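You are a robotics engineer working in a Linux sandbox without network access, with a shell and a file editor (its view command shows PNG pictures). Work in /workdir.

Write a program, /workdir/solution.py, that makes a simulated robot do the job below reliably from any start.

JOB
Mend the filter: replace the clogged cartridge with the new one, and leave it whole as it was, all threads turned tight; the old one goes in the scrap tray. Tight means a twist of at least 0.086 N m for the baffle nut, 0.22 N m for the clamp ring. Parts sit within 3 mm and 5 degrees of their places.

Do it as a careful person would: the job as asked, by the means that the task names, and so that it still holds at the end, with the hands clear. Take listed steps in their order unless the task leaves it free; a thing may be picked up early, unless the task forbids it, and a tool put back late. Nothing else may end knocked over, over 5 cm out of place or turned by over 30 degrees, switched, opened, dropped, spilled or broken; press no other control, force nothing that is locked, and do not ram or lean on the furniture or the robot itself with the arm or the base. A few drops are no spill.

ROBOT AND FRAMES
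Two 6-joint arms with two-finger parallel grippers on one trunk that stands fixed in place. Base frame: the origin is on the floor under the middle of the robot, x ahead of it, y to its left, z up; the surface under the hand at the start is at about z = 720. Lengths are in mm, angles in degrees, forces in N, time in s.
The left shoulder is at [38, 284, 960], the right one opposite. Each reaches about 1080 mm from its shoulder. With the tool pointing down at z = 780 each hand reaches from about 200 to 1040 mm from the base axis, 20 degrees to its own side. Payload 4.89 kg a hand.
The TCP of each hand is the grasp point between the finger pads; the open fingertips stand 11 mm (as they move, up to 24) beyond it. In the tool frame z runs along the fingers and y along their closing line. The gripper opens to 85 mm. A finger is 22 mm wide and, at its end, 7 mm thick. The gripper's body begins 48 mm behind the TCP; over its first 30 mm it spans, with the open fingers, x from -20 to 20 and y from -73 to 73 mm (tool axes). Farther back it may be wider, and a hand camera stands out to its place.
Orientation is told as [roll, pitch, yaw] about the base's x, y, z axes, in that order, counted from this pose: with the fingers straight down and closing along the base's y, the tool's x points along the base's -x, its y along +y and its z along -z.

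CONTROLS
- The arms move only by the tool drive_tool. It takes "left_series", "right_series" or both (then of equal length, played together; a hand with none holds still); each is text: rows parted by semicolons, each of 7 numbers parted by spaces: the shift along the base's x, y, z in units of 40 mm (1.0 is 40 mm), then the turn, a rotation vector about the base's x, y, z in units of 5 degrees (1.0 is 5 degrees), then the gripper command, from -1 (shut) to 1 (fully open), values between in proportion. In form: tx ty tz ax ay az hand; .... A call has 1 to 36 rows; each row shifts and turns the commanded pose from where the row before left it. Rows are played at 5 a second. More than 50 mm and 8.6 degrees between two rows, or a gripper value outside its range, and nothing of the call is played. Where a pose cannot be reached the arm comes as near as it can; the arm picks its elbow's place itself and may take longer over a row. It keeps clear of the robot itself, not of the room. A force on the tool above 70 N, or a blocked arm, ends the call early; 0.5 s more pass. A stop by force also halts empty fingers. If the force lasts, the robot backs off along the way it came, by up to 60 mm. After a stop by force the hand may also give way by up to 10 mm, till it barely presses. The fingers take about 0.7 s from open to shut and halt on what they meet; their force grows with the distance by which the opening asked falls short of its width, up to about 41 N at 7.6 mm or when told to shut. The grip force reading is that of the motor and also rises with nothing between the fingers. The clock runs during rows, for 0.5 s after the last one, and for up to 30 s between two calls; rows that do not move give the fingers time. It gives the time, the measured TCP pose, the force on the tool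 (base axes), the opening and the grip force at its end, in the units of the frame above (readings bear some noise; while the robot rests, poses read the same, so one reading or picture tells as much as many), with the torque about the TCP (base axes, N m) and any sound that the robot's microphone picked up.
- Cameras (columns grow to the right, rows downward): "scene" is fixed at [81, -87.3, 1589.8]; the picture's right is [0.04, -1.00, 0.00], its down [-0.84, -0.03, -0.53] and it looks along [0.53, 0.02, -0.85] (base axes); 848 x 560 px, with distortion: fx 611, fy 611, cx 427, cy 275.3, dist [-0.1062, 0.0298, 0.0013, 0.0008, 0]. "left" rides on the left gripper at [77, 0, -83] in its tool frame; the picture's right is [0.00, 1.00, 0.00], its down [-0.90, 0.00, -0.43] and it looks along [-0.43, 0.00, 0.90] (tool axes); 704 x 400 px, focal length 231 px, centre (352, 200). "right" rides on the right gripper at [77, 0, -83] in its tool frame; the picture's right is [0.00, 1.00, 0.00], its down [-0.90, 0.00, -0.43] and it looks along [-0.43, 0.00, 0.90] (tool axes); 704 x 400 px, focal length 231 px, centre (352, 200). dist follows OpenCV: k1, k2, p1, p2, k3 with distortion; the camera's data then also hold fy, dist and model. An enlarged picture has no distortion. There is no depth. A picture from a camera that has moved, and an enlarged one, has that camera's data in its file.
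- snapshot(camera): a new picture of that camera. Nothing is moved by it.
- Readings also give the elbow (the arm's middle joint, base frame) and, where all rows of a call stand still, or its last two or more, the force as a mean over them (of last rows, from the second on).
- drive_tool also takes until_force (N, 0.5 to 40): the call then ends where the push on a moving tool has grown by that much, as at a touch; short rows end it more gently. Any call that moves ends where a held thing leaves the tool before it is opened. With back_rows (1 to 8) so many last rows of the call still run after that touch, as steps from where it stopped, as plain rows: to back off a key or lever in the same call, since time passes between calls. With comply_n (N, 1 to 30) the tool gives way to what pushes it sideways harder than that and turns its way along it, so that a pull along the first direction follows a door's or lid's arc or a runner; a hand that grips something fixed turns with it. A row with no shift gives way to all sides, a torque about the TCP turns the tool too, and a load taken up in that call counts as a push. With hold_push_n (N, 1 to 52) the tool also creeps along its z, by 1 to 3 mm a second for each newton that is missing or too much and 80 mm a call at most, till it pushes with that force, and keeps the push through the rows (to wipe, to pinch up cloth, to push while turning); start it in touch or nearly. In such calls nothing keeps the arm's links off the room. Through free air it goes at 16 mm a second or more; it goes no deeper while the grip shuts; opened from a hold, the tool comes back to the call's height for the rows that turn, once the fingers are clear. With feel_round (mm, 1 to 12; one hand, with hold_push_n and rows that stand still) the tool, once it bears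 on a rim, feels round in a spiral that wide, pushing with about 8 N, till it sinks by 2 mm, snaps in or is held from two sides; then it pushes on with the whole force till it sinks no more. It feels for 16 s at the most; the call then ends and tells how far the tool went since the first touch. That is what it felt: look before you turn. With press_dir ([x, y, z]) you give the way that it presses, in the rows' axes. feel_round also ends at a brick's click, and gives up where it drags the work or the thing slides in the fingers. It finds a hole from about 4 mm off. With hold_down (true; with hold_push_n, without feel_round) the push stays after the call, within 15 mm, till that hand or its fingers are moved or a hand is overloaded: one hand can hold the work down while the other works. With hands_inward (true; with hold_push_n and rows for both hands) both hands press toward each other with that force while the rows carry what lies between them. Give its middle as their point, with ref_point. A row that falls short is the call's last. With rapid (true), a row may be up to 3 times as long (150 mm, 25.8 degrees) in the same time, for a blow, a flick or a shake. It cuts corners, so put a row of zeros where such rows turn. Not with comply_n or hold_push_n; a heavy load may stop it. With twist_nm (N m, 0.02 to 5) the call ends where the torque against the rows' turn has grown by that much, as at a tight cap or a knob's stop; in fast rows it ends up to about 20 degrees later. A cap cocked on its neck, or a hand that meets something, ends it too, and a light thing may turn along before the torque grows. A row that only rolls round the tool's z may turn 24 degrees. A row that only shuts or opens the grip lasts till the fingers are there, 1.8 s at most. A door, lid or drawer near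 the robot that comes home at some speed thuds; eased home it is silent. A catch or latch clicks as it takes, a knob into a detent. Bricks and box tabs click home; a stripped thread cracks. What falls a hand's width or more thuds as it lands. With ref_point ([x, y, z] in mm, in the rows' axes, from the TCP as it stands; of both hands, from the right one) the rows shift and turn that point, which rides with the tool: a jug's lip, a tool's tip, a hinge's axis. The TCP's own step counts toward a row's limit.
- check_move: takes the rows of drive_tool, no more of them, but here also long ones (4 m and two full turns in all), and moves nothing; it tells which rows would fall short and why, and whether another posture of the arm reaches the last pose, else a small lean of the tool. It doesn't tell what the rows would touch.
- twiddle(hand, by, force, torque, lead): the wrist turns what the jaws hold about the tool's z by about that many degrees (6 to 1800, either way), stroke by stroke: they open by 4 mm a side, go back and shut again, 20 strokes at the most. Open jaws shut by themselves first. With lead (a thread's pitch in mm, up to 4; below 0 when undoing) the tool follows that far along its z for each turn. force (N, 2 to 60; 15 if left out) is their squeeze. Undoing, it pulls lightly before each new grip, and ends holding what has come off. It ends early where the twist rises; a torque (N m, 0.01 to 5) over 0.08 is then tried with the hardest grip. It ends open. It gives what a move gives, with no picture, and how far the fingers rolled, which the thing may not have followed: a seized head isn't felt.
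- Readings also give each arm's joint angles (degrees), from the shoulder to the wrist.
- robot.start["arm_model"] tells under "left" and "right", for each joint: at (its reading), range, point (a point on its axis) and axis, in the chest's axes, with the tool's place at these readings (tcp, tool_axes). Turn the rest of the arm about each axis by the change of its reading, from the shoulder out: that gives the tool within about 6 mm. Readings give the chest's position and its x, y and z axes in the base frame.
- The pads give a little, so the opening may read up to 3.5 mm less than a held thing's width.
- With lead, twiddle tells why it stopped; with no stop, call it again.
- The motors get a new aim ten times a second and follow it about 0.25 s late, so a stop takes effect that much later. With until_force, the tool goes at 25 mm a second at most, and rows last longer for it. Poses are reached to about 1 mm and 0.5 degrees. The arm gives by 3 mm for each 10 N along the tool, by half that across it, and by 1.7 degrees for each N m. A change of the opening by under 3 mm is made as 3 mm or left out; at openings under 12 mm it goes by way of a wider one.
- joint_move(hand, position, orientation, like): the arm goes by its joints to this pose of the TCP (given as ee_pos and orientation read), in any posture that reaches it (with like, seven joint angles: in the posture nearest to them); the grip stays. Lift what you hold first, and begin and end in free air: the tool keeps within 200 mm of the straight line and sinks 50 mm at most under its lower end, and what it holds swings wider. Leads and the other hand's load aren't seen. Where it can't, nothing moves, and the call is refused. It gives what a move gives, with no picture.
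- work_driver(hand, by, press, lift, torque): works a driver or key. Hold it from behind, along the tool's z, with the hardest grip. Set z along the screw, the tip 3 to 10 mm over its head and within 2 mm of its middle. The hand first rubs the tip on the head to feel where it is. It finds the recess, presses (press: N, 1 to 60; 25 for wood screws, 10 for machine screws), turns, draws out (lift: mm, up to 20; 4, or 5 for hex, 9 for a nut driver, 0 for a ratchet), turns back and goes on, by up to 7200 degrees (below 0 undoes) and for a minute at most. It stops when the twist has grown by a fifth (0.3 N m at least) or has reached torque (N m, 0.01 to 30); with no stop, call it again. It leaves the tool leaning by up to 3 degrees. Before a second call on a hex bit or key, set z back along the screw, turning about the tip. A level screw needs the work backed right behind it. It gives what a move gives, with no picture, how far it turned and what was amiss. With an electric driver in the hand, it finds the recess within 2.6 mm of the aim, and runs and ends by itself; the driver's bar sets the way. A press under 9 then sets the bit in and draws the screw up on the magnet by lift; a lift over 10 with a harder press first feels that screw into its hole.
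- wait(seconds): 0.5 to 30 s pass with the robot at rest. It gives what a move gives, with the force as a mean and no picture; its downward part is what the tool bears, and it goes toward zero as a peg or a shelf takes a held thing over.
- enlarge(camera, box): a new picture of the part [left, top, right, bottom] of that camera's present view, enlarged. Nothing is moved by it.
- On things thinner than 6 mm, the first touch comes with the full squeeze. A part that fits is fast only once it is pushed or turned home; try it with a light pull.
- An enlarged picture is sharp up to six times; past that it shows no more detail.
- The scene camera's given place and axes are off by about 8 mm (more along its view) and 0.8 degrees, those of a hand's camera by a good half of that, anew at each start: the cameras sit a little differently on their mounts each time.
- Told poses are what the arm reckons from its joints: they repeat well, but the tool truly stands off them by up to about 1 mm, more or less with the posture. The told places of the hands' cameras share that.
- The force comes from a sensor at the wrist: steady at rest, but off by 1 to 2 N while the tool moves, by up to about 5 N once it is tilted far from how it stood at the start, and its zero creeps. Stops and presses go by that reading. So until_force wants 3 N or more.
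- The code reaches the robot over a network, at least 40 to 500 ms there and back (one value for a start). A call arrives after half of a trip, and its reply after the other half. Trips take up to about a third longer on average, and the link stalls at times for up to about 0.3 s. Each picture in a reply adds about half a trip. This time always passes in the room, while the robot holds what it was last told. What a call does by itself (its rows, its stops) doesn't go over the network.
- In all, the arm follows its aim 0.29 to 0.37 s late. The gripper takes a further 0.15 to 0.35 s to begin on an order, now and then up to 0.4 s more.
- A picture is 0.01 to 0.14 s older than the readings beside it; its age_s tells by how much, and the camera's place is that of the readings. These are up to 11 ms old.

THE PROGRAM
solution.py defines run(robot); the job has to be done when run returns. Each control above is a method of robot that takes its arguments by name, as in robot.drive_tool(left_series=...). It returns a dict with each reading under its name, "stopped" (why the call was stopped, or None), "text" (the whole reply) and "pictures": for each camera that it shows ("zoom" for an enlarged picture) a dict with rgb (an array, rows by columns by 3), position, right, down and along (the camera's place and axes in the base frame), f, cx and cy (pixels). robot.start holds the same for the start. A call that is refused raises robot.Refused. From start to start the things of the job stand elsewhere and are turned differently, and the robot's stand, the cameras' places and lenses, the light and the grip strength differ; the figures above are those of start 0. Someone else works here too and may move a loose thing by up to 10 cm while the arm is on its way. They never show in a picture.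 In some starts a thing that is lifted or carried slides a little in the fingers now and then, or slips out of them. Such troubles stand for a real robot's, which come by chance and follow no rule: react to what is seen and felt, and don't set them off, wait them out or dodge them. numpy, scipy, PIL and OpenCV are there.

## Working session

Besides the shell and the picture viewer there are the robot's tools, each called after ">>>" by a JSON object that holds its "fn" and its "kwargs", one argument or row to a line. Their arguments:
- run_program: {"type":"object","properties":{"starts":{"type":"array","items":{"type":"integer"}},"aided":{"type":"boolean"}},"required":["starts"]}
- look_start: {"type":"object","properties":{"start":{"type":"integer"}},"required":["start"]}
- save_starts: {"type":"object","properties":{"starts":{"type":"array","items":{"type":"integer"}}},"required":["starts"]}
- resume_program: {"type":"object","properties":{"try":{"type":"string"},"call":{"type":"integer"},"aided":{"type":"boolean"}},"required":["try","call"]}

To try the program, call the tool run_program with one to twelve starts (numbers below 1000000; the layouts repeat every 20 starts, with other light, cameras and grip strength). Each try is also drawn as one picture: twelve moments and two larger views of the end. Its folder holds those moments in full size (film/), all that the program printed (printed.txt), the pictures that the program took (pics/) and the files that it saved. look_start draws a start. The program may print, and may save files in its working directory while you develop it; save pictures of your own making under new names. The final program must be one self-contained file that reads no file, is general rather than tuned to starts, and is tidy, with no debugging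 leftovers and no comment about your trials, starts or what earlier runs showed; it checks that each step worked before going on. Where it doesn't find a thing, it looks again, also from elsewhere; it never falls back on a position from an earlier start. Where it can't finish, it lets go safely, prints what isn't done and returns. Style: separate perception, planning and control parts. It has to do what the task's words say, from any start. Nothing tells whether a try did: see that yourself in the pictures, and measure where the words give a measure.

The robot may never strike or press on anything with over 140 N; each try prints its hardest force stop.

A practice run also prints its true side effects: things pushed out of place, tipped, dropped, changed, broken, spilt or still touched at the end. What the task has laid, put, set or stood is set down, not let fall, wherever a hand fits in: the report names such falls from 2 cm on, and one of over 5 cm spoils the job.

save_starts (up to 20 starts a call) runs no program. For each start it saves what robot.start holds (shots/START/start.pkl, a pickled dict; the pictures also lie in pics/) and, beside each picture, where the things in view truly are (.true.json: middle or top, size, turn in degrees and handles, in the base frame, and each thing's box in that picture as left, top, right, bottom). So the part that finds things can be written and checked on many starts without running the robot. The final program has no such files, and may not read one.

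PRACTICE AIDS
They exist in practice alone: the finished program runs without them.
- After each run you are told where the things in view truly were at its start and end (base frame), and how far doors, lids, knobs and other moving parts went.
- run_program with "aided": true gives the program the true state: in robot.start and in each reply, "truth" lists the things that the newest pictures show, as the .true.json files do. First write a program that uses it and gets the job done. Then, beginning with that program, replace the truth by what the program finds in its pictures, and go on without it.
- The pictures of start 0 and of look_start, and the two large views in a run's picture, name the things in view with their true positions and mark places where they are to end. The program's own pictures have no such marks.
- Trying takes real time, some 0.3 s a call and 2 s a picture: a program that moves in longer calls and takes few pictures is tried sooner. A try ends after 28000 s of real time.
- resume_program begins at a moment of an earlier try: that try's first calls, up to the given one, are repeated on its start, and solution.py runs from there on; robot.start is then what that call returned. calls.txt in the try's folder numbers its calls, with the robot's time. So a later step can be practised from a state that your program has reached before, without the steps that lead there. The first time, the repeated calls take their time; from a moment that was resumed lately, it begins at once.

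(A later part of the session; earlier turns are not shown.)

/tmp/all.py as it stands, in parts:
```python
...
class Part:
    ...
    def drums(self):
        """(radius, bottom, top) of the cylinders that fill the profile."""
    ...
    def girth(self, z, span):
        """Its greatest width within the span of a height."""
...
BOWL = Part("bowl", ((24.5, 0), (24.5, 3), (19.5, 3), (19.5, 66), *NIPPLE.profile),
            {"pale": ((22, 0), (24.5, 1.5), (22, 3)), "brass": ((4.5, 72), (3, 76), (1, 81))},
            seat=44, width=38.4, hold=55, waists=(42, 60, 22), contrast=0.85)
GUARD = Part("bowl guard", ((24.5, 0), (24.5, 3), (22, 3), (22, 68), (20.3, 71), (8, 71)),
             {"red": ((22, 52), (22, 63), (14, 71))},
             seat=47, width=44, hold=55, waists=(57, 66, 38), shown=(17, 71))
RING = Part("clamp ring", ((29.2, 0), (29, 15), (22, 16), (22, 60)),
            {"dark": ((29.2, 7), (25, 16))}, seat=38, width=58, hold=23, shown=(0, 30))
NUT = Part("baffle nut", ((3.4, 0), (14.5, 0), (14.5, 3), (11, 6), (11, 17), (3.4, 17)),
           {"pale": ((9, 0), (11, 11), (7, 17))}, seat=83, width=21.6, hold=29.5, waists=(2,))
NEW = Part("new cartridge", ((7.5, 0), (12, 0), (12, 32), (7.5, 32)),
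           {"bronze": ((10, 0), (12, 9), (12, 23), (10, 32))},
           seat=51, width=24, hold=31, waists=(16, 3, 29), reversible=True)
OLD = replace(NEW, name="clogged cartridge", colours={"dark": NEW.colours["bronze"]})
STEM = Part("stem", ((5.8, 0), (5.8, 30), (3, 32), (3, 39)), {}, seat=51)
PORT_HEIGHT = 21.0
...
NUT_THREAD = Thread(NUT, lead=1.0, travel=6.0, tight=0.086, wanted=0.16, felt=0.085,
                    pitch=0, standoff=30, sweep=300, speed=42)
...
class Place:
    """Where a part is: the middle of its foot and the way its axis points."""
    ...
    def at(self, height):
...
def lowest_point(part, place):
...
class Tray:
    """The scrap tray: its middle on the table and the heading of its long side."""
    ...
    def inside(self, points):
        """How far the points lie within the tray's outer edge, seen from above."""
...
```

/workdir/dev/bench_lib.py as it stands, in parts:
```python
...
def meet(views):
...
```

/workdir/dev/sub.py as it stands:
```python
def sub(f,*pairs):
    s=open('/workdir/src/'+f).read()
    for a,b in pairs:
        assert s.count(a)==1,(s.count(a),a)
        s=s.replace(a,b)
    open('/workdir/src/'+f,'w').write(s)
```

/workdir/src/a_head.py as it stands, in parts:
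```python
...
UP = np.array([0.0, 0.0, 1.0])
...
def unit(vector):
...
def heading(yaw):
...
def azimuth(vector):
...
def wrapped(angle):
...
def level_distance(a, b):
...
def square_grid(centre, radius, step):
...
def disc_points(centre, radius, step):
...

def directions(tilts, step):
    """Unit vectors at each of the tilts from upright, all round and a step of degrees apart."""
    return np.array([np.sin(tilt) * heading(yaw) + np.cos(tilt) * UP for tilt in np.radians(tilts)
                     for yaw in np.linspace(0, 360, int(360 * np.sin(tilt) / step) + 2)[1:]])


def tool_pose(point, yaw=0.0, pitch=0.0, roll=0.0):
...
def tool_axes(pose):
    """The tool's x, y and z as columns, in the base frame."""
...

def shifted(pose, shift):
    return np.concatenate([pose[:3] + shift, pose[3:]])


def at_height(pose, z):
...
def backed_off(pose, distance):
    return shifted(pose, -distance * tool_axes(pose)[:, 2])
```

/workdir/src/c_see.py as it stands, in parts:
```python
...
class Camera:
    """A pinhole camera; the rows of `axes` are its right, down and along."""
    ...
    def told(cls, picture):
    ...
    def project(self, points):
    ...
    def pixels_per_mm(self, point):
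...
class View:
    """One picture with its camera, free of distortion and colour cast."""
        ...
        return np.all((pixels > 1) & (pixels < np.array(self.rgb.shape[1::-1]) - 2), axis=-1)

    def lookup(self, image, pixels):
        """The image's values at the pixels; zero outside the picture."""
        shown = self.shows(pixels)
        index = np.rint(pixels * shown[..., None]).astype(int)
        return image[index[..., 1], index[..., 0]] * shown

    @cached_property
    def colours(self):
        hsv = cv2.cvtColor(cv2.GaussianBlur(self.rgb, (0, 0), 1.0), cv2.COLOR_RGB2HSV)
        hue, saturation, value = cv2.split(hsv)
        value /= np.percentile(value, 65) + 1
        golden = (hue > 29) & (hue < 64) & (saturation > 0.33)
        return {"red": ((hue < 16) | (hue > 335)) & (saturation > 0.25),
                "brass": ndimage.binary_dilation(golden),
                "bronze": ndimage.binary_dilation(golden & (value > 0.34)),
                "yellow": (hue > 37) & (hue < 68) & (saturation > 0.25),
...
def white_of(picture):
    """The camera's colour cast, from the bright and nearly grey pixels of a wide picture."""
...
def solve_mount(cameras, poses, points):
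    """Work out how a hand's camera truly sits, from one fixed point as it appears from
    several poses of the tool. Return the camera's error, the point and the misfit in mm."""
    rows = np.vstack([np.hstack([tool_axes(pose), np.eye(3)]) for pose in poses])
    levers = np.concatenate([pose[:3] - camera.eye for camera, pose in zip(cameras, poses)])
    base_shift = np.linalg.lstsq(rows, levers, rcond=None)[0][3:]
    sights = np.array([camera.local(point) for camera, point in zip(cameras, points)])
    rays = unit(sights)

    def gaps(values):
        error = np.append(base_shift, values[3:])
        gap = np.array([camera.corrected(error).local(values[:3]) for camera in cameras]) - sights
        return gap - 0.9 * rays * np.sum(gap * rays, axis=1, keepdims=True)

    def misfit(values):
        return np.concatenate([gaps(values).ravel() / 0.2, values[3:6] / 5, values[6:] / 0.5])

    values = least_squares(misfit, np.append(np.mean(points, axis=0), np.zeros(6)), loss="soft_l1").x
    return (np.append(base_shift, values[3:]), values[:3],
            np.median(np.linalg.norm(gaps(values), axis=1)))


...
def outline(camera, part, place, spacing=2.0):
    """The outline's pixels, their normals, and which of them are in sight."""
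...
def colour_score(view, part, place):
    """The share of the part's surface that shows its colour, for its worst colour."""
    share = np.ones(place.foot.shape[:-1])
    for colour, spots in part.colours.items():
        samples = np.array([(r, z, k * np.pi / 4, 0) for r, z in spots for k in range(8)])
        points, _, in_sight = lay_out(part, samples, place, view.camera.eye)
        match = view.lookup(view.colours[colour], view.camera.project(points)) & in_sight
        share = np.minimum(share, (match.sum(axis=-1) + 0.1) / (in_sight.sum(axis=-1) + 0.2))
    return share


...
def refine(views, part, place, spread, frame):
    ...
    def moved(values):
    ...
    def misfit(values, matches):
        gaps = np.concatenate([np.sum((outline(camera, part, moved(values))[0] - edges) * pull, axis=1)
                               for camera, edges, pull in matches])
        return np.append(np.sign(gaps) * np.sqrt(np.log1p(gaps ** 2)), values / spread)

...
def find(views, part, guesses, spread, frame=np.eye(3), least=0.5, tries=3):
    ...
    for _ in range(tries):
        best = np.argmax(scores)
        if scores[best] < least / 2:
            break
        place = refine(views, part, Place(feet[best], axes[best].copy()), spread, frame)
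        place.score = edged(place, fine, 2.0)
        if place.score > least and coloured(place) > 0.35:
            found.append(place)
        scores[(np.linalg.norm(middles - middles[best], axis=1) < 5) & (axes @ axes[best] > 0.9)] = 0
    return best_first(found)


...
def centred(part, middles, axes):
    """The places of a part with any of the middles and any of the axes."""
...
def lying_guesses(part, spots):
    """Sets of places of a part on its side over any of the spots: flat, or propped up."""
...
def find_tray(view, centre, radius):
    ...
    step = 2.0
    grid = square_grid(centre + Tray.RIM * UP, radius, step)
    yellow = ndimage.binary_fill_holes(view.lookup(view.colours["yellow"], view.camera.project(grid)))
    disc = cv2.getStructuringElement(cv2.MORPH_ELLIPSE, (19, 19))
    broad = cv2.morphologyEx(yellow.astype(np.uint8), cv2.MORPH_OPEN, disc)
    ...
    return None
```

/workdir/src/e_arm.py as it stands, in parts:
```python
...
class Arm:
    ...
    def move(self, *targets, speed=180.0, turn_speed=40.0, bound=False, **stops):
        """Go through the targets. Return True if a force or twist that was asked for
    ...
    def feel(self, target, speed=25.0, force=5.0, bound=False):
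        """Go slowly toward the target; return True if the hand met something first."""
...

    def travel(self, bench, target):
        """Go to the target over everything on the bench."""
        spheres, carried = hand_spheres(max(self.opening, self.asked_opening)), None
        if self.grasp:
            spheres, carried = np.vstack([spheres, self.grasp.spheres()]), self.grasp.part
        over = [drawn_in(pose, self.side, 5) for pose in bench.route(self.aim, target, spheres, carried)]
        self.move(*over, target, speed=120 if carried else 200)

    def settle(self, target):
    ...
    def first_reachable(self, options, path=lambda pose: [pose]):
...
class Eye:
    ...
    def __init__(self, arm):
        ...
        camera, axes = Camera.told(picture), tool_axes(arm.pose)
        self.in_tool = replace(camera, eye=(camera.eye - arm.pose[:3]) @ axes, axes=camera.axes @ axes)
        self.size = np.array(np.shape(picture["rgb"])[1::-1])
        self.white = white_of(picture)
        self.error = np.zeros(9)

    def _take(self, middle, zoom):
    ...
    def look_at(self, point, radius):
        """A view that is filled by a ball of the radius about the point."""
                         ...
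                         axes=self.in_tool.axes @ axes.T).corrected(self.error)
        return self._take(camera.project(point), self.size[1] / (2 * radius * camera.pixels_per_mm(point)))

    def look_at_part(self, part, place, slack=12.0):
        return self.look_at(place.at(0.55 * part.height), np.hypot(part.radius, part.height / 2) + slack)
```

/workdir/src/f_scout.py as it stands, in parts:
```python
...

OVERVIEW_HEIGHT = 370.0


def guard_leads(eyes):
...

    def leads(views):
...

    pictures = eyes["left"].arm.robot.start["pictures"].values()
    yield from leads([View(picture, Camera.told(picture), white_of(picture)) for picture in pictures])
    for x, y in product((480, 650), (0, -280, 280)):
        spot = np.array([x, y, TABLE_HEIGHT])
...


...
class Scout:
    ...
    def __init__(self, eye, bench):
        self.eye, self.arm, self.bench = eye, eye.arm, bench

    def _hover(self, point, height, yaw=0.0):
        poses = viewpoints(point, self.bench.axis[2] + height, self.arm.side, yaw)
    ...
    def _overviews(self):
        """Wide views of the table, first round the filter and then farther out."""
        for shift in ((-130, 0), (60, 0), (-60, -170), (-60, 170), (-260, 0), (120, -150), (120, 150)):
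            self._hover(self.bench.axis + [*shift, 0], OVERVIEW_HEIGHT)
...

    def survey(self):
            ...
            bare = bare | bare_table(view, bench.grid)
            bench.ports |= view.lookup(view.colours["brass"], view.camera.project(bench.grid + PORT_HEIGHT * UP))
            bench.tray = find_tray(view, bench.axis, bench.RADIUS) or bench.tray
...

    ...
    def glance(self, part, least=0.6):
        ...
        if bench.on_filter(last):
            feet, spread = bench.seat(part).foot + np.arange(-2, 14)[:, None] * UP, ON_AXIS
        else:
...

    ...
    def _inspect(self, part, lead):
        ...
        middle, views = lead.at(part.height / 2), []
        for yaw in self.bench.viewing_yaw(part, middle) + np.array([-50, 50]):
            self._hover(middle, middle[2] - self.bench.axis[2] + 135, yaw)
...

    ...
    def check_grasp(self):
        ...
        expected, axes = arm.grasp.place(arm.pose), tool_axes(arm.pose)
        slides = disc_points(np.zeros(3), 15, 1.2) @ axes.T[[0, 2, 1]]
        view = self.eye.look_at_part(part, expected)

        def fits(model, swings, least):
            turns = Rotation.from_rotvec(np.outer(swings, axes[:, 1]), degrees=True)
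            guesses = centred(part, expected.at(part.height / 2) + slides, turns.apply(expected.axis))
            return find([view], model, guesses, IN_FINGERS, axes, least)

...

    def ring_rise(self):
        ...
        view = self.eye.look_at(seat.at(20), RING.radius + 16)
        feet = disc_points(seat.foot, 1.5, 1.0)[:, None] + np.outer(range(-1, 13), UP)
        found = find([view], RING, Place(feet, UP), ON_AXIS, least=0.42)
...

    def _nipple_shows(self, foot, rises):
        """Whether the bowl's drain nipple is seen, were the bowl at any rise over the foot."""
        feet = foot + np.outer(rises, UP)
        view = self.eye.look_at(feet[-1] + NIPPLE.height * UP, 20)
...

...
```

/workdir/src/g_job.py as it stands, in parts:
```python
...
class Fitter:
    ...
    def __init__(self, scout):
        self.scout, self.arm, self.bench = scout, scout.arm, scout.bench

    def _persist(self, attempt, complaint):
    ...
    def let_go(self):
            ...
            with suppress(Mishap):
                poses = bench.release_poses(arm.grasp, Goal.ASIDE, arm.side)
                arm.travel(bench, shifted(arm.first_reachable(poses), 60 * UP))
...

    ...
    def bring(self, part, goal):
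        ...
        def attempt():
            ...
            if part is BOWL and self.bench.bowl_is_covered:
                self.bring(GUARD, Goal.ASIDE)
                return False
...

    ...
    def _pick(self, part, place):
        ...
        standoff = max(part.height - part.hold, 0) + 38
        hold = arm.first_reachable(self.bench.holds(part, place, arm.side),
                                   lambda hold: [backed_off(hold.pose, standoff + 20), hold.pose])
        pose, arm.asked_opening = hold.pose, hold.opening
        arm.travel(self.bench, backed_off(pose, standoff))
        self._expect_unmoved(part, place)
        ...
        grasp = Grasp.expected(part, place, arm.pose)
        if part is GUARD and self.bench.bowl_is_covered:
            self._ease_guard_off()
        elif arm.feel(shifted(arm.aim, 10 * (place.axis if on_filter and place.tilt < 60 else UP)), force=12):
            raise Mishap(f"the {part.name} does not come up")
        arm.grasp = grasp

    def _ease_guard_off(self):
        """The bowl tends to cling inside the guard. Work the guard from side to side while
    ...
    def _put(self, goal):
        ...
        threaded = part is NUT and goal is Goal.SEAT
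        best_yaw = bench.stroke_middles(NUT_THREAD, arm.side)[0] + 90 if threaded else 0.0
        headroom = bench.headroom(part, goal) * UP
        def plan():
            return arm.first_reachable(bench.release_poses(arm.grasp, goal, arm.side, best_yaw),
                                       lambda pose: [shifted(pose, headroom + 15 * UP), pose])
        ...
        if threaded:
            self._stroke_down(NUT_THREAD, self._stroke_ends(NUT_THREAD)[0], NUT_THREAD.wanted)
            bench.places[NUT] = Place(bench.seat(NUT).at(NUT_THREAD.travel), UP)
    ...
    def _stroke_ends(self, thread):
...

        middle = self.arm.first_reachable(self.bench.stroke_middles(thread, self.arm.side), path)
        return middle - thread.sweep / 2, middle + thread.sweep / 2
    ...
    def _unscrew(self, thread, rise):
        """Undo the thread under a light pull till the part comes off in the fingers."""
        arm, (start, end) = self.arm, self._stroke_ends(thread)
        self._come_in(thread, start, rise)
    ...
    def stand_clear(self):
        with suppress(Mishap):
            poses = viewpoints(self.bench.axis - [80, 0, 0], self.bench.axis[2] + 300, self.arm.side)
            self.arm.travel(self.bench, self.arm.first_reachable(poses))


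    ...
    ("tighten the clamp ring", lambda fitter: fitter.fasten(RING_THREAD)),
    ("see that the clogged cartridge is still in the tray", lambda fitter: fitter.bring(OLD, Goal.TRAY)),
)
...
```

```bash
cd /workdir && cp -r src /tmp/src_bak && cat > src/d_plan.py <<'E'

# =============================================================================
# Planning: the arms' reach and the hand's shape
# =============================================================================

TABLE_HEIGHT = 720.0
SHOULDERS = {"left": np.array([38.0, 284.0, 960.0]), "right": np.array([38.0, -284.0, 960.0])}
SWIVELS = {"left": np.array([60.0, 420.0, 960.0]), "right": np.array([60.0, -420.0, 960.0])}
FULL_OPENING = 85.0
FINGER_WIDTH = 22.0
PITCH_RANGE = (-48.0, 55.0)


def spare_reach(points, side, direction=-UP):
    """How much farther out the arm could stretch with its tool at the points."""
    links, side_step, wrist_link, hand = 817.0, 134.0, 100.0, 242.0
    wrist = points - hand * direction - SWIVELS[side]
    stretch = np.sqrt(links ** 2 - wrist[..., 2] ** 2) - wrist_link * direction[2]
    return np.hypot(stretch, side_step) - np.linalg.norm(wrist[..., :2], axis=-1)


def drawn_in(pose, side, spare=20.0):
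    """The pose, shifted toward the arm if it leaves less reach to spare than this."""
    lack = max(spare - spare_reach(pose[:3], side, pointing(pose)), 0)
    return shifted(pose, lack * heading(azimuth(SWIVELS[side] - pose[:3])))


def strain(pose, side):
    """A cost that grows as the pose, or the way back from it, nears the end of the reach."""
    points = np.array([pose[:3], backed_off(pose, 50)[:3]])
    return 3 * max(40 - spare_reach(points, side, pointing(pose)).min(), 0)


def handiest_side(points):
    return max(SWIVELS, key=lambda side: spare_reach(np.array(points), side).min())


def viewpoints(point, height, side, yaw=0.0):
    """Poses that look down at a point: from right over it if the arm reaches, or from near."""
    best = drawn_in(at_height(tool_pose(point, yaw), height), side)
    easy = at_height(tool_pose(SHOULDERS[side] * [1, 0.5, 1] + [500, 0, 0], yaw), height)
    return [best + share * (easy - best) for share in (0, 0.15, 0.3, 0.5)]


def fingertip_reach(opening):
    return np.interp(opening, [0, 24, 59, 85], [24, 23.3, 19, 11])


def fingertip_drop(opening, pitch):
    """How far the fingers' lowest corner lies under the TCP."""
    angle = np.radians(abs(pitch))
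    return fingertip_reach(opening) * np.cos(angle) + FINGER_WIDTH / 2 * np.sin(angle)


def hand_spheres(opening):
    """Rows of (x, y, z, radius) in the tool frame that fill fingers, body and camera."""
    tip, half = fingertip_reach(opening), opening / 2
    fingers = [(x, half + 4, z, 4) for x in (-7, 0, 7) for z in (tip - 4, tip - 14, tip - 26)]
    links = [(0, half + 11, -22, 13), (0, half + 17, -42, 16), (0, 48, -66, 21), (0, 20, -68, 21)]
    camera = [(82, 20, -92, 20), (50, 12, -100, 20), (-43, 12, -95, 20)]
    wrist = [(0, 0, -115, 42), (0, 0, -165, 45), (0, 0, -240, 65)]
    one_side = np.array(fingers + links + camera, float)
    return np.vstack([one_side, one_side * [1, -1, 1, 1], wrist])


def gaps_to_columns(pose, spheres, columns):
    """Level distances from the spheres to the columns near them, and heights over them."""
    centres = pose[:3] + spheres[:, :3] @ tool_axes(pose).T
    near = columns[level_distance(columns, centres.mean(axis=0)) < 240]
    return level_distance(centres, near[:, None]), centres[:, 2] - near[:, None, 2]


def crowding(poses, spheres, columns):
    """A cost that grows as the hand comes within 8 mm of something at the poses."""
    clearance = 8.0
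    for pose in poses:
        level, over = gaps_to_columns(pose, spheres, columns)
        clearance = np.min(np.hypot(level, np.maximum(over, 0)) - spheres[:, 3], initial=clearance)
    return 2 * (8 - clearance) + 20 * max(1.5 - clearance, 0) + 200 * max(-clearance, 0)


# =============================================================================
# Planning: parts in the hand
# =============================================================================

def facing_hand(part, place, pose):
    """The place, told so that the top of a reversible part is its end toward the hand."""
    if part.reversible and place.axis @ pointing(pose) > 0:
        return Place(place.at(part.height), -place.axis, place.score)
    return place


@dataclass
class Hold:
    """A way to take hold of a part."""

    pose: np.ndarray
    width: float            # what the fingers close on
    opening: float          # how wide they come in
    cost: float


@dataclass
class Grasp:
    """A part as it sits in the fingers, in the tool frame."""

    part: Part
    foot: np.ndarray
    axis: np.ndarray

    @classmethod
    def of(cls, part, place, pose):
        axes = tool_axes(pose)
        return cls(part, (place.foot - pose[:3]) @ axes, place.axis @ axes)

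    @classmethod
    def expected(cls, part, place, pose):
        """As the part will sit once the closing fingers have squared it up."""
        loose = cls.of(part, facing_hand(part, place, pose), pose)
        axis = unit(loose.axis * ([0, 1, 0] if loose.by_the_ends else [1, 0, 1]))
        middle = (loose.foot + loose.axis * part.height / 2) * [1, 0, 1]
        return cls(part, middle - axis * part.height / 2, axis)

    def place(self, pose):
        axes = tool_axes(pose)
        return Place(pose[:3] + axes @ self.foot, axes @ self.axis)

    @property
    def by_the_ends(self):
        return abs(self.axis[1]) > 0.7

    @property
    def width(self):
        return self.part.height if self.by_the_ends else self.part.width

    @property
    def lean(self):
        """The tool's pitch at which the part is upright."""
        return 90.0 if self.by_the_ends else np.degrees(np.arctan2(self.axis[0], -self.axis[2]))

    @property
    def can_stand(self):
        """A part rights itself from a slant, and the more so the squatter it is."""
        allowance = 16 * self.part.radius / self.part.height
        return abs(self.lean - np.clip(self.lean, *PITCH_RANGE)) < allowance

    @property
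    def resting_pitch(self):
        """The tool's pitch that stands the part up or, where none does, lays it level."""
        tipping = 0 if self.can_stand else np.copysign(93, self.lean)
        return np.clip(self.lean - tipping, *PITCH_RANGE)

    def spheres(self):
        """Rows like those of the hand; the ring hangs round the guard and below it."""
        radius, low = self.part.radius, 0.0
        if self.part is GUARD:
            radius, low = RING.radius, RING.seat - GUARD.seat
        turns = Rotation.from_rotvec(np.outer(range(0, 360, 30), self.axis), degrees=True)
        spokes = turns.apply(unit(np.cross(self.axis, [1, 1, 0])))
        return np.array([[*(self.foot + z * self.axis + r * spoke), 1.0] for spoke in spokes
                         for z in (low, self.part.height) for r in (radius / 3, radius)])

    def pose_on(self, spot, yaw, pitch):
        """The tool's pose that rests the part on the spot."""
        pose = tool_pose(np.zeros(3), yaw, pitch)
        place = self.place(pose)
        middle = place.at(self.part.height / 2)
        return shifted(pose, spot - [middle[0], middle[1], lowest_point(self.part, place)])


# =============================================================================
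# Planning: what stands where
# =============================================================================

class Goal(Enum):
    ASIDE = "standing on the table"
    TRAY = "in the scrap tray"
    SEAT = "in its place in the filter"


class Bench:
    """What is known of the table: the filter's axis, bare ground, tray and parts."""

    RADIUS, STEP = 340.0, 2.5

    def __init__(self, axis):
        self.axis = axis
        self.grid = square_grid(axis, self.RADIUS, self.STEP)
        self.bare = ~self.around(axis, 60)
        self.ports = np.zeros_like(self.bare)
        self.snags = []
        self.tray = None
        self.places = {part: self.seat(part) for part in (OLD, NUT, BOWL, GUARD)}

    def around(self, centre, radius):
        """The region of the grid within the radius of a point."""
        return level_distance(self.grid, centre) < radius

    def set_ground(self, bare):
        """Take the bare table as seen, and count in what the loose things stand on."""
        loose = self.around(self.places[NEW].foot, 28) | (self.tray.inside(self.grid) > -14)
        self.bare = ~ndimage.binary_opening(~(bare | loose), iterations=2)

    def note_snag(self, pose, opening):
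        """Remember where the fingertips were when the hand met something unforeseen."""
        tips = hand_spheres(opening)[:, :3]
        self.snags.append(pose[:3] + tips[tips[:, 2] == tips[:, 2].max()] @ tool_axes(pose).T)

    def seat(self, part):
        return Place(self.axis + part.seat * UP, UP)

    def rise(self, part):
        return self.places[part].foot[2] - self.seat(part).foot[2]

    def on_filter(self, place):
        return level_distance(place.foot, self.axis) < 15

    def others(self, part):
        return [(other, place) for other, place in self.places.items() if other is not part]

    @property
    def bowl_is_covered(self):
        return level_distance(self.places[GUARD].foot, self.places[BOWL].foot) < 15

    def fulfils(self, part, goal):
        """Whether the part is at its goal; for the nut, to be on its thread is enough."""
        place = self.places[part]
        middle = place.at(part.height / 2)
        if goal is Goal.TRAY:
            height = lowest_point(part, place) - self.axis[2]
            return self.tray.inside(middle) > 12 and height < Tray.FLOOR + 6
        if goal is Goal.SEAT:
            in_line = level_distance(place.foot, self.axis) < 2.5 and place.tilt < 4
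            highest = 2.5 + (NUT_THREAD.travel if part is NUT else 0)
            return in_line and -2.5 < self.rise(part) < highest
        stands_aside = level_distance(middle, self.axis) > 70 and place.tilt < 15
        return stands_aside and not self.bowl_is_covered

    def obstacles(self, without=None):
        """The tops of upright columns that stand for all that the hand should not meet.
        Things that are not known are taken to be the taller the wider they are."""
        from_axis = level_distance(self.grid, self.axis)
        unknown = 30 + 1.5 * self.STEP * ndimage.distance_transform_edt(~self.bare)
        heights = np.select(
            [from_axis < 8, from_axis < 40, self.ports & (from_axis < 64), from_axis < 82],
            [STEM.seat + STEM.height, BOWL.seat, PORT_HEIGHT + 7, 6], np.minimum(unknown, 270))
        tops = self.grid + heights[..., None] * UP
        columns = [tops[::2, ::2][~self.bare[::2, ::2]], *self.snags]
        if self.tray:
            columns.append(self.grid[np.abs(self.tray.inside(self.grid) - 2) < 2] + Tray.RIM * UP)
        for part, place in self.others(without):
            slope = np.sin(np.radians(place.tilt))
            for radius, bottom, top in part.drums + (RING.drums[:1] if part is GUARD else []):
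                columns += [disc_points(place.at(z) + radius * slope * UP, radius + 1, 3.0)
                            for z in (bottom, (bottom + top) / 2, top)]
        return np.vstack(columns)

    def ground_under(self, points):
        """The points set down on the table or on the tray's floor."""
        floor = Tray.FLOOR * (self.tray.inside(points) > 0) if self.tray else 0.0
        return points + (self.axis[2] + floor - points[..., 2])[..., None] * UP

    def _vacant(self, points, part):
        """Whether the filter's head and the other parts leave room for the part there."""
        vacant = level_distance(points, self.axis) > 30 + 0.7 * part.radius
        for other, place in self.others(part):
            gap = level_distance(points, place.at(other.height / 2))
            vacant &= gap > 0.7 * (part.radius + other.radius)
        return vacant

    def may_rest(self, part, place):
        """Whether the part could be there: on the filter's head, or else on the ground."""
        middle = place.at(part.height / 2)
        height = lowest_point(part, place) - self.ground_under(middle)[2]
        from_axis = level_distance(middle, self.axis)
        if from_axis < 30 or self.on_filter(place):
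            return height > (part.seat if from_axis < 10 else RING.seat) - 12
        return self._vacant(middle, part) and -7 < height < (14 if from_axis < 90 else 7)

    def resting_places(self, part, region):
        """Sets of guesses at how a loose part may have come to rest in a region."""
        open_ground = ndimage.binary_dilation(self.bare, iterations=5) | self.around(self.axis, 120)
        spots = self.grid[open_ground & region]
        spots = self.ground_under(spots[self._vacant(spots, part)])
        guesses = [Place(spots, UP), *lying_guesses(part, spots[::2])]
        if part is NUT:
            guesses.append(Place(spots + part.height * UP, -UP))
        if region[self.around(self.axis, 2)].any():
            feet = stacked(disc_points(self.seat(part).foot, 7, 2.0), range(-2, 76, 2))
            step = min(800 / part.height, 25)
            askew = directions(np.arange(step, 56, step), step)
            guesses += [Place(feet, UP), Place(feet[::2, None], askew)]
        return guesses


# =============================================================================
# Planning: poses and routes
# =============================================================================

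class Planner:
    """Chooses poses for one arm. Lists of choices come with the best first."""

    def __init__(self, bench, side):
        self.bench, self.side, self.axis = bench, side, bench.axis

    def route(self, start, end, opening, grasp):
        """The poses over start and end between which hand and load clear everything."""
        spheres, margin = hand_spheres(opening), 16.0
        if grasp:
            spheres = np.vstack([spheres, grasp.spheres()])
        columns = self.bench.obstacles(without=grasp.part if grasp else None)
        height = min(max(start[2], end[2]), self.axis[2] + 200)
        count = int(level_distance(start, end) / 12 + np.abs(end - start)[3:].max() / 8)
        for pose in np.linspace(start, end, count + 2)[1:-1]:
            level, over = gaps_to_columns(pose, spheres, columns)
            short = (spheres[:, 3] + margin - over)[level < spheres[:, 3] + margin]
            height = np.max(pose[2] + short, initial=height)
        raised = [at_height(pose, max(pose[2], height)) for pose in (start, end)]
        return [drawn_in(pose, self.side, spare=5) for pose in raised]

    def viewing_yaw(self, part, point):
        """A yaw of the tool at which no close neighbour stands between camera and point."""
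        neighbours = [self.axis] + [place.foot for _, place in self.bench.others(part)]
        nearest = min(neighbours, key=lambda other: level_distance(other, point))
        is_close = 15 < level_distance(nearest, point) < 70
        return np.clip(azimuth(nearest - point), -85, 85) if is_close else 0.0

    # ---- taking hold ----

    def holds(self, part, place):
        options = self._standing_holds if place.tilt < 35 else self._fallen_holds
        columns = self.bench.obstacles(without=part)

        def total(hold):
            way_in = [backed_off(hold.pose, distance) for distance in (30, 15, 0)]
            spheres = np.vstack([hand_spheres(hold.opening), hand_spheres(hold.width + 3)])
            return hold.cost + strain(hold.pose, self.side) + crowding(way_in, spheres, columns)

        return sorted(options(part, place), key=total)

    @staticmethod
    def _standing_holds(part, place):
        opening = max(part.width + 16, 2 * part.radius + 8)
        for yaw, pitch in product(range(-120, 121, 15), (0, -20, -35)):
            pose = backed_off(tool_pose(place.at(part.hold - 12), yaw, pitch), 12)
            yield Hold(pose, part.width, opening, abs(yaw) / 15 + 2 * abs(pitch))

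    def _fallen_holds(self, part, place):
        """The cheap holds are those from which the part can be stood up. The others serve
        to get it out of a tight spot first."""
        def pose_at(z, yaw, pitch, back):
            pose = backed_off(tool_pose(place.at(z), wrapped(yaw), pitch), back)
            lowest = self.bench.ground_under(pose[:3])[2] + 2 + fingertip_drop(part.width, pitch)
            return at_height(pose, max(pose[2], lowest))

        inverted, along = place.tilt > 145, azimuth(place.axis) + np.array([0, 180])
        yaws = range(-180, 180, 30) if inverted else along
        for cost, gap, back in ((0, 14, 12), (12, 7, 18)):
            for (rank, waist), yaw, pitch in product(enumerate(part.waists), yaws, (-45, 0, 45, 52)):
                pose = pose_at(waist, yaw, pitch, back)
                grasp = Grasp.expected(part, place, pose)
                useful = abs(pitch) > 40 if inverted else grasp.can_stand
                turning = abs(pitch + grasp.lean) / 8 if useful else 60 + abs(pitch)
                width = part.girth(waist, FINGER_WIDTH)
                yield Hold(pose, width, width + gap, cost + 15 * rank + turning)
            if part.height < FULL_OPENING / 2 and 65 < place.tilt < 115:
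                for yaw in along + 90:
                    pose = pose_at(part.height / 2, yaw, 0, back)
                    yield Hold(pose, part.height, part.height + gap, cost + 70)

    # ---- setting down ----

    def release_poses(self, grasp, goal, best_yaw=0.0):
        """Poses that bring the held part to its goal."""
        part, tray, slants = grasp.part, self.bench.tray, [0]
        spheres, columns = hand_spheres(part.width + 16), self.bench.obstacles(without=part)
        if goal is Goal.SEAT:
            spots = [self.bench.seat(part).foot]
            columns = columns[level_distance(columns, self.axis) > 35]
        elif goal is Goal.TRAY:
            middle, along = tray.middle + Tray.FLOOR * UP, heading(tray.yaw)
            spots, slants = [middle, middle - 20 * along, middle + 20 * along], [0, -15, -30]
        else:
            spots = self._parking_spots(part)[:24:6]
        options = []
        for (rank, spot), slant, turn in product(enumerate(spots), slants, range(-150, 151, 30)):
            pitch = grasp.resting_pitch + slant
            pose = grasp.pose_on(spot, best_yaw + turn, pitch)
            pose = at_height(pose, max(pose[2], spot[2] + fingertip_drop(part.width, pitch)))
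            cost = 3 * rank + 2 * abs(slant) + abs(turn) / 10 + strain(pose, self.side)
            options.append((cost + crowding([pose], spheres, columns), pose))
        return [pose for _, pose in sorted(options, key=lambda option: option[0])]

    def _parking_spots(self, part):
        """Free spots in easy reach and away from edges and other things."""
        bench = self.bench
        spots = bench.grid[::4, ::4].reshape(-1, 3)
        room = bench.STEP * ndimage.distance_transform_edt(bench.bare)[::4, ::4].ravel()
        room = np.minimum(room, 10 - bench.tray.inside(spots))
        apart = np.min([level_distance(spots, place.at(other.height / 2))
                        for other, place in bench.others(part)], axis=0)
        spare = spare_reach(spots + 200 * UP, self.side)
        merit = (np.minimum(room, 75) + np.minimum(apart, 105) + 0.4 * np.minimum(spare, 120)
                 - 0.4 * level_distance(spots, self.axis))
        free = (room > RING.radius + 8) & (apart > 70) & (spare > 30)
        return spots[free][np.argsort(-merit[free])]

    @staticmethod
    def headroom(part, goal):
        """How far over its goal a part has to be held to be clear of what it goes onto."""
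        if goal is not Goal.SEAT:
            return Tray.RIM + 14
        inner = {GUARD: BOWL, BOWL: NUT}.get(part, STEM)
        return inner.seat + inner.height + 16 - (RING if part is GUARD else part).seat

    # ---- threads ----

    def thread_pose(self, thread, yaw, rise=0.0):
        """The grasp on a threaded part that stands `rise` over its seat. A slanted hand
        stays a little short of the axis, to keep its palm off the guard."""
        point = self.bench.seat(thread.part).at(thread.part.hold + rise)
        return tool_pose(point + thread.pitch / 11 * heading(yaw), yaw, thread.pitch)

    def stroke_middles(self, thread):
        """Yaws about which the hand can sweep; the wrist's own middle faces from the shoulder."""
        easy = azimuth(self.axis - SHOULDERS[self.side]) if thread.sweep > 180 else 0.0
        spheres, columns = hand_spheres(thread.opening), self.bench.obstacles()
        columns = columns[level_distance(columns, self.axis) > 60]

        def cost(middle):
            yaws = middle + np.linspace(-0.5, 0.5, 9) * thread.sweep
            poses = [self.thread_pose(thread, yaw) for yaw in yaws]
            return abs(middle - easy) + crowding(poses, spheres, columns)

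        return sorted(easy + np.arange(-45, 46, 15), key=cost)

    def helix(self, pose, end_yaw, lead):
        """Waypoints that screw the tool about the filter's axis from the pose to a yaw."""
        def screwed(turn):
            offset = Rotation.from_euler("z", turn, degrees=True).apply(pose[:3] - self.axis)
            point = self.axis + offset + lead * turn / 360 * UP
            return tool_pose(point, pose[5] + turn, pose[4], pose[3])

        angle = end_yaw - pose[5]
        return [screwed(turn) for turn in np.linspace(0, angle, int(abs(angle) / 24) + 2)[1:]]

E
python3 - <<'E'
exec(open('dev/sub.py').read())
import re
sub('d_plan.py',('''        yaws = range(-180, 180, 30) if inverted else along
''','''        yaws, pitches = range(-180, 180, 30) if inverted else along, (-45, 0, 45, 52)
'''),('yaws, (-45, 0, 45, 52)):','yaws, pitches):'))
sub('a_head.py',('''def directions(''','''def stacked(points, rises):
    """Each of the points at each of the rises over it."""
    return (points[..., None, :] + np.outer(rises, UP)).reshape(-1, 3)


def directions('''),('''def shifted(pose''','''def pointing(pose):
    return tool_axes(pose)[:, 2]


def shifted(pose'''),('-distance * tool_axes(pose)[:, 2])','-distance * pointing(pose))'))
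sub('c_see.py',('''    values = least_squares(misfit, np.append(np.mean(points, axis=0), np.zeros(6)), loss="soft_l1").x
''','''    guess = np.append(np.mean(points, axis=0), np.zeros(6))
    values = least_squares(misfit, guess, loss="soft_l1").x
'''),
('''        gaps = np.concatenate([np.sum((outline(camera, part, moved(values))[0] - edges) * pull, axis=1)
''','''        there = moved(values)
        gaps = np.concatenate([np.sum((outline(camera, part, there)[0] - edges) * pull, axis=1)
'''),
('''        scores[(np.linalg.norm(middles - middles[best], axis=1) < 5) & (axes @ axes[best] > 0.9)] = 0
''','''        close_by = np.linalg.norm(middles - middles[best], axis=1) < 5
        scores[close_by & (axes @ axes[best] > 0.9)] = 0
'''),
('''    yellow = ndimage.binary_fill_holes(view.lookup(view.colours["yellow"], view.camera.project(grid)))
''','''    yellow = ndimage.binary_fill_holes(view.has_colour("yellow", grid))
'''),
('''view.lookup(view.colours[colour], view.camera.project(points)) & in_sight''','''view.has_colour(colour, points) & in_sight'''),
('''    @cached_property
    def colours(self):''','''    def has_colour(self, colour, points):
        return self.lookup(self.colours[colour], self.camera.project(points))

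    @cached_property
    def colours(self):'''))
sub('e_arm.py',('''    def travel(self, bench, target):
        """Go to the target over everything on the bench."""
        spheres, carried = hand_spheres(max(self.opening, self.asked_opening)), None
        if self.grasp:
            spheres, carried = np.vstack([spheres, self.grasp.spheres()]), self.grasp.part
        over = [drawn_in(pose, self.side, 5) for pose in bench.route(self.aim, target, spheres, carried)]
        self.move(*over, target, speed=120 if carried else 200)
''','''    def travel(self, planner, target):
        """Go to the target over everything on the bench."""
        over = planner.route(self.aim, target, max(self.opening, self.asked_opening), self.grasp)
        self.move(*over, target, speed=120 if self.grasp else 200)
'''),
('''        self.in_tool = replace(camera, eye=(camera.eye - arm.pose[:3]) @ axes, axes=camera.axes @ axes)
''','''        self.in_tool = replace(camera, eye=(camera.eye - arm.pose[:3]) @ axes,
                               axes=camera.axes @ axes)
'''),
('''        return self._take(camera.project(point), self.size[1] / (2 * radius * camera.pixels_per_mm(point)))
''','''        zoom = self.size[1] / (2 * radius * camera.pixels_per_mm(point))
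        return self._take(camera.project(point), zoom)
'''),
('''        return self.look_at(place.at(0.55 * part.height), np.hypot(part.radius, part.height / 2) + slack)
''','''        radius = np.hypot(part.radius, part.height / 2) + slack
        return self.look_at(place.at(0.55 * part.height), radius)
'''))
sub('f_scout.py',('''OVERVIEW_HEIGHT = 370.0
''','''OVERVIEW_HEIGHT = 370.0
OVERVIEW_SHIFTS = ((-130, 0), (60, 0), (-60, -170), (-60, 170), (-260, 0), (120, -150), (120, 150))
'''),
('''for shift in ((-130, 0), (60, 0), (-60, -170), (-60, 170), (-260, 0), (120, -150), (120, 150)):''','for shift in OVERVIEW_SHIFTS:'),
('''    yield from leads([View(picture, Camera.told(picture), white_of(picture)) for picture in pictures])
''','''    yield from leads(View(picture, Camera.told(picture), white_of(picture)) for picture in pictures)
'''),
('view.lookup(view.colours["brass"], view.camera.project(bench.grid + PORT_HEIGHT * UP))','view.has_colour("brass", bench.grid + PORT_HEIGHT * UP)'),
('''        slides = disc_points(np.zeros(3), 15, 1.2) @ axes.T[[0, 2, 1]]
''','''        slides = disc_points(np.zeros(3), 15, 1.2) @ axes.T[[0, 2, 1]]
        middles = expected.at(part.height / 2) + slides
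'''),('centred(part, expected.at(part.height / 2) + slides, turns','centred(part, middles, turns'),
('''eye, eye.arm, bench
''','''eye, eye.arm, bench
        self.planner = Planner(bench, eye.arm.side)
'''),
('self.bench.viewing_yaw','self.planner.viewing_yaw'),('travel(self.bench,','travel(self.planner,'),
('bench.seat(part).foot + np.arange(-2, 14)[:, None] * UP','stacked(bench.seat(part).foot, range(-2, 14))'),
('disc_points(seat.foot, 1.5, 1.0)[:, None] + np.outer(range(-1, 13), UP)','stacked(disc_points(seat.foot, 1.5, 1.0), range(-1, 13))'),
('foot + np.outer(rises, UP)','stacked(foot, rises)'))
s=open('src/f_scout.py').read().replace('_hover(','hover('); open('src/f_scout.py','w').write(s)
s=open('src/g_job.py').read()
s=re.sub(r'travel\((self\.)?bench,','travel(self.planner,',s)
s=re.sub(r'(self\.)?bench\.(release_poses|holds|stroke_middles|headroom|thread_pose|helix)',r'self.planner.\2',s)
s=s.replace('Goal.ASIDE, arm.side)','Goal.ASIDE)').replace('place, arm.side)','place)').replace('NUT_THREAD, arm.side)','NUT_THREAD)').replace('goal, arm.side, best','goal, best').replace('(thread, self.arm.side)','(thread)')
open('src/g_job.py','w').write(s)
sub('g_job.py',('''        self.scout, self.arm, self.bench = scout, scout.arm, scout.bench
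''','''        self.scout, self.arm = scout, scout.arm
        self.bench, self.planner = scout.bench, scout.planner
'''),
('''        if part is GUARD and self.bench.bowl_is_covered:
            self._ease_guard_off()
        elif arm.feel(shifted(arm.aim, 10 * (place.axis if on_filter and place.tilt < 60 else UP)), force=12):
''','''        way_out = place.axis if on_filter and place.tilt < 60 else UP
        if part is GUARD and self.bench.bowl_is_covered and place.tilt < 10:
            self._ease_guard_off()
        elif arm.feel(shifted(arm.aim, 10 * way_out), force=12):
'''),
('''            poses = viewpoints(self.bench.axis - [80, 0, 0], self.bench.axis[2] + 300, self.arm.side)
            self.arm.travel(self.planner, self.arm.first_reachable(poses))
''','''            self.scout.hover(self.bench.axis - [80, 0, 0], 300)
'''),
('"see that the clogged cartridge is still in the tray"','"see that the scrap is still in the tray"'))
E
awk 'length>100 {print FILENAME":"FNR": "$0}' src/*.py; sed -n 1,165p src/g_job.py
```

```text
# =============================================================================
# Control: the job
# =============================================================================

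class Fitter:
    """Carries the parts and turns the threads, checking each step."""

    ATTEMPTS = 14

    def __init__(self, scout):
        self.scout, self.arm = scout, scout.arm
        self.bench, self.planner = scout.bench, scout.planner

    def _persist(self, attempt, complaint):
        """Repeat an attempt till it reports that its work is done."""
        for _ in range(self.ATTEMPTS):
            try:
                if attempt():
                    return
            except Mishap as mishap:
                print(f"Trying again: {mishap}")
                self.let_go()
        raise Failure(complaint)

    def let_go(self):
        """Leave the hand empty and in free air; what it still carries is set down."""
        arm, bench = self.arm, self.bench
        with suppress(Mishap):
            arm.rest()
        if arm.grasp and arm.opening > 3:
            with suppress(Mishap):
                poses = self.planner.release_poses(arm.grasp, Goal.ASIDE)
                arm.travel(self.planner, shifted(arm.first_reachable(poses), 60 * UP))
            with suppress(Mishap):
                arm.feel(at_height(arm.aim, bench.axis[2]))
            bench.places[arm.grasp.part] = arm.grasp.place(arm.pose)
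        arm.grasp = None
        with suppress(Mishap):
            if arm.asked_opening < arm.opening - 2:
                arm.set_fingers(arm.opening + 14)
            arm.move(backed_off(arm.aim, 55), speed=60)
            arm.set_fingers(FULL_OPENING)

    # ---- carrying ----

    def bring(self, part, goal):
        """Get the part to its goal from wherever it is, and see that it is there."""
        def attempt():
            if goal is Goal.TRAY:
                self.scout.locate_tray()
            place = self.scout.locate(part)
            if self.bench.fulfils(part, goal):
                return True
            if part is BOWL and self.bench.bowl_is_covered:
                self.bring(GUARD, Goal.ASIDE)
                return False
            self._pick(part, place)
            straight = abs(self.arm.grasp.lean) < 15
            self._put(goal if straight or goal is Goal.TRAY else Goal.ASIDE)
            return False

        self._persist(attempt, f"the {part.name} is not {goal.value}")

    def _grip(self, part):
        self.arm.set_fingers(0)
        if self.arm.opening < min(part.width, part.height) - 4:
            raise Mishap(f"the fingers did not close on the {part.name}")

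    def _expect_unmoved(self, part, place):
        if place.tilt < 2 and abs(self.arm.pose[4]) < 5:
            seen = self.scout.glance(part, least=0.42)
            if seen is None or level_distance(seen.at(part.height), place.at(part.height)) > 3:
                raise Mishap(f"the {part.name} is no longer where it was")

    def _pick(self, part, place):
        arm, on_filter = self.arm, self.bench.on_filter(place)
        if part is NUT and on_filter and abs(self.bench.rise(NUT)) < NUT_THREAD.travel + 2:
            self._unscrew(NUT_THREAD, max(self.bench.rise(NUT), 0))
            arm.grasp = Grasp(NUT, NUT.hold * UP, -UP)
            return
        standoff = max(part.height - part.hold, 0) + 38
        hold = arm.first_reachable(self.planner.holds(part, place),
                                   lambda hold: [backed_off(hold.pose, standoff + 20), hold.pose])
        pose, arm.asked_opening = hold.pose, hold.opening
        arm.travel(self.planner, backed_off(pose, standoff))
        self._expect_unmoved(part, place)
        if arm.feel(pose) and np.linalg.norm((arm.pose - pose)[:3]) > 3:
            self.bench.note_snag(arm.pose, arm.opening)
            raise Mishap(f"the fingers met something on the way to the {part.name}")
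        if not on_filter:
            self._expect_unmoved(part, place)
        self._grip(part)
        self.bench.snags.clear()
        grasp = Grasp.expected(part, place, arm.pose)
        way_out = place.axis if on_filter and place.tilt < 60 else UP
        if part is GUARD and self.bench.bowl_is_covered and place.tilt < 10:
            self._ease_guard_off()
        elif arm.feel(shifted(arm.aim, 10 * way_out), force=12):
            raise Mishap(f"the {part.name} does not come up")
        arm.grasp = grasp

    def _ease_guard_off(self):
        """The bowl tends to cling inside the guard. Work the guard from side to side while
        the bowl is still held by its seat, till the drain nipple stays behind."""
        arm, gripped = self.arm, self.arm.aim
        low = shifted(gripped, 3 * UP)
        for round_number in range(8):
            arm.move(low, speed=25, bound=True)
            for yaw in 35 * round_number + np.array([0, 90, 180, 270]):
                arm.move(shifted(low, 3 * heading(yaw)), bound=True)
            arm.move(low, shifted(gripped, 9 * UP), speed=25, bound=True)
            if arm.feel(shifted(gripped, 13 * UP), force=8):
                arm.feel(gripped)
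                self.let_go()
                self.undo(RING_THREAD)
                raise Mishap("the clamp ring had caught in its thread")
            if not self.scout.bowl_has_risen():
                return
        arm.feel(gripped)
        raise Mishap("the bowl sticks in its guard")

    def _put(self, goal):
        arm, bench, part = self.arm, self.bench, self.arm.grasp.part
        threaded = part is NUT and goal is Goal.SEAT
        best_yaw = self.planner.stroke_middles(NUT_THREAD)[0] + 90 if threaded else 0.0
        headroom = self.planner.headroom(part, goal) * UP

        def plan():
            return arm.first_reachable(self.planner.release_poses(arm.grasp, goal, best_yaw),
                                       lambda pose: [shifted(pose, headroom + 15 * UP), pose])

        arm.travel(self.planner, shifted(plan(), headroom))
        self.scout.check_grasp()
        pose = plan()
        arm.travel(self.planner, shifted(pose, headroom))
        arm.settle(shifted(pose, headroom))
        if threaded:
            pose = shifted(pose, NUT_THREAD.travel * UP)
        self._lower(pose)
        bench.places[part] = arm.grasp.place(arm.pose)
        arm.grasp = None
        if threaded:
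            self._stroke_down(NUT_THREAD, self._stroke_ends(NUT_THREAD)[0], NUT_THREAD.wanted)
            bench.places[NUT] = Place(bench.seat(NUT).at(NUT_THREAD.travel), UP)
        else:
            arm.move(shifted(arm.aim, 0.4 * UP), bound=True)
            arm.set_fingers(arm.opening + 14)
        arm.move(backed_off(arm.aim, max(part.height - part.hold, 0) + 38), speed=70)
        arm.asked_opening = FULL_OPENING

    def _lower(self, pose):
        """Lower the held part till it bears, and make sure that it has come all the way."""
        arm = self.arm
        wanted = arm.grasp.place(pose).foot[2]
        for force in (5, 10):
            met = arm.pose[2] > pose[2] + 5 and arm.feel(shifted(pose, 4 * UP), force=force)
            met = met or arm.feel(shifted(pose, -7 * UP), speed=8, force=force, bound=True)
            if arm.grasp.place(arm.pose).foot[2] > wanted + 2.2:
                self.scout.check_grasp()
            if met and arm.grasp.place(arm.pose).foot[2] <= wanted + 2.2:
                return
        raise Mishap(f"the {arm.grasp.part.name} did not come to rest where it should")

    # ---- threads ----
```

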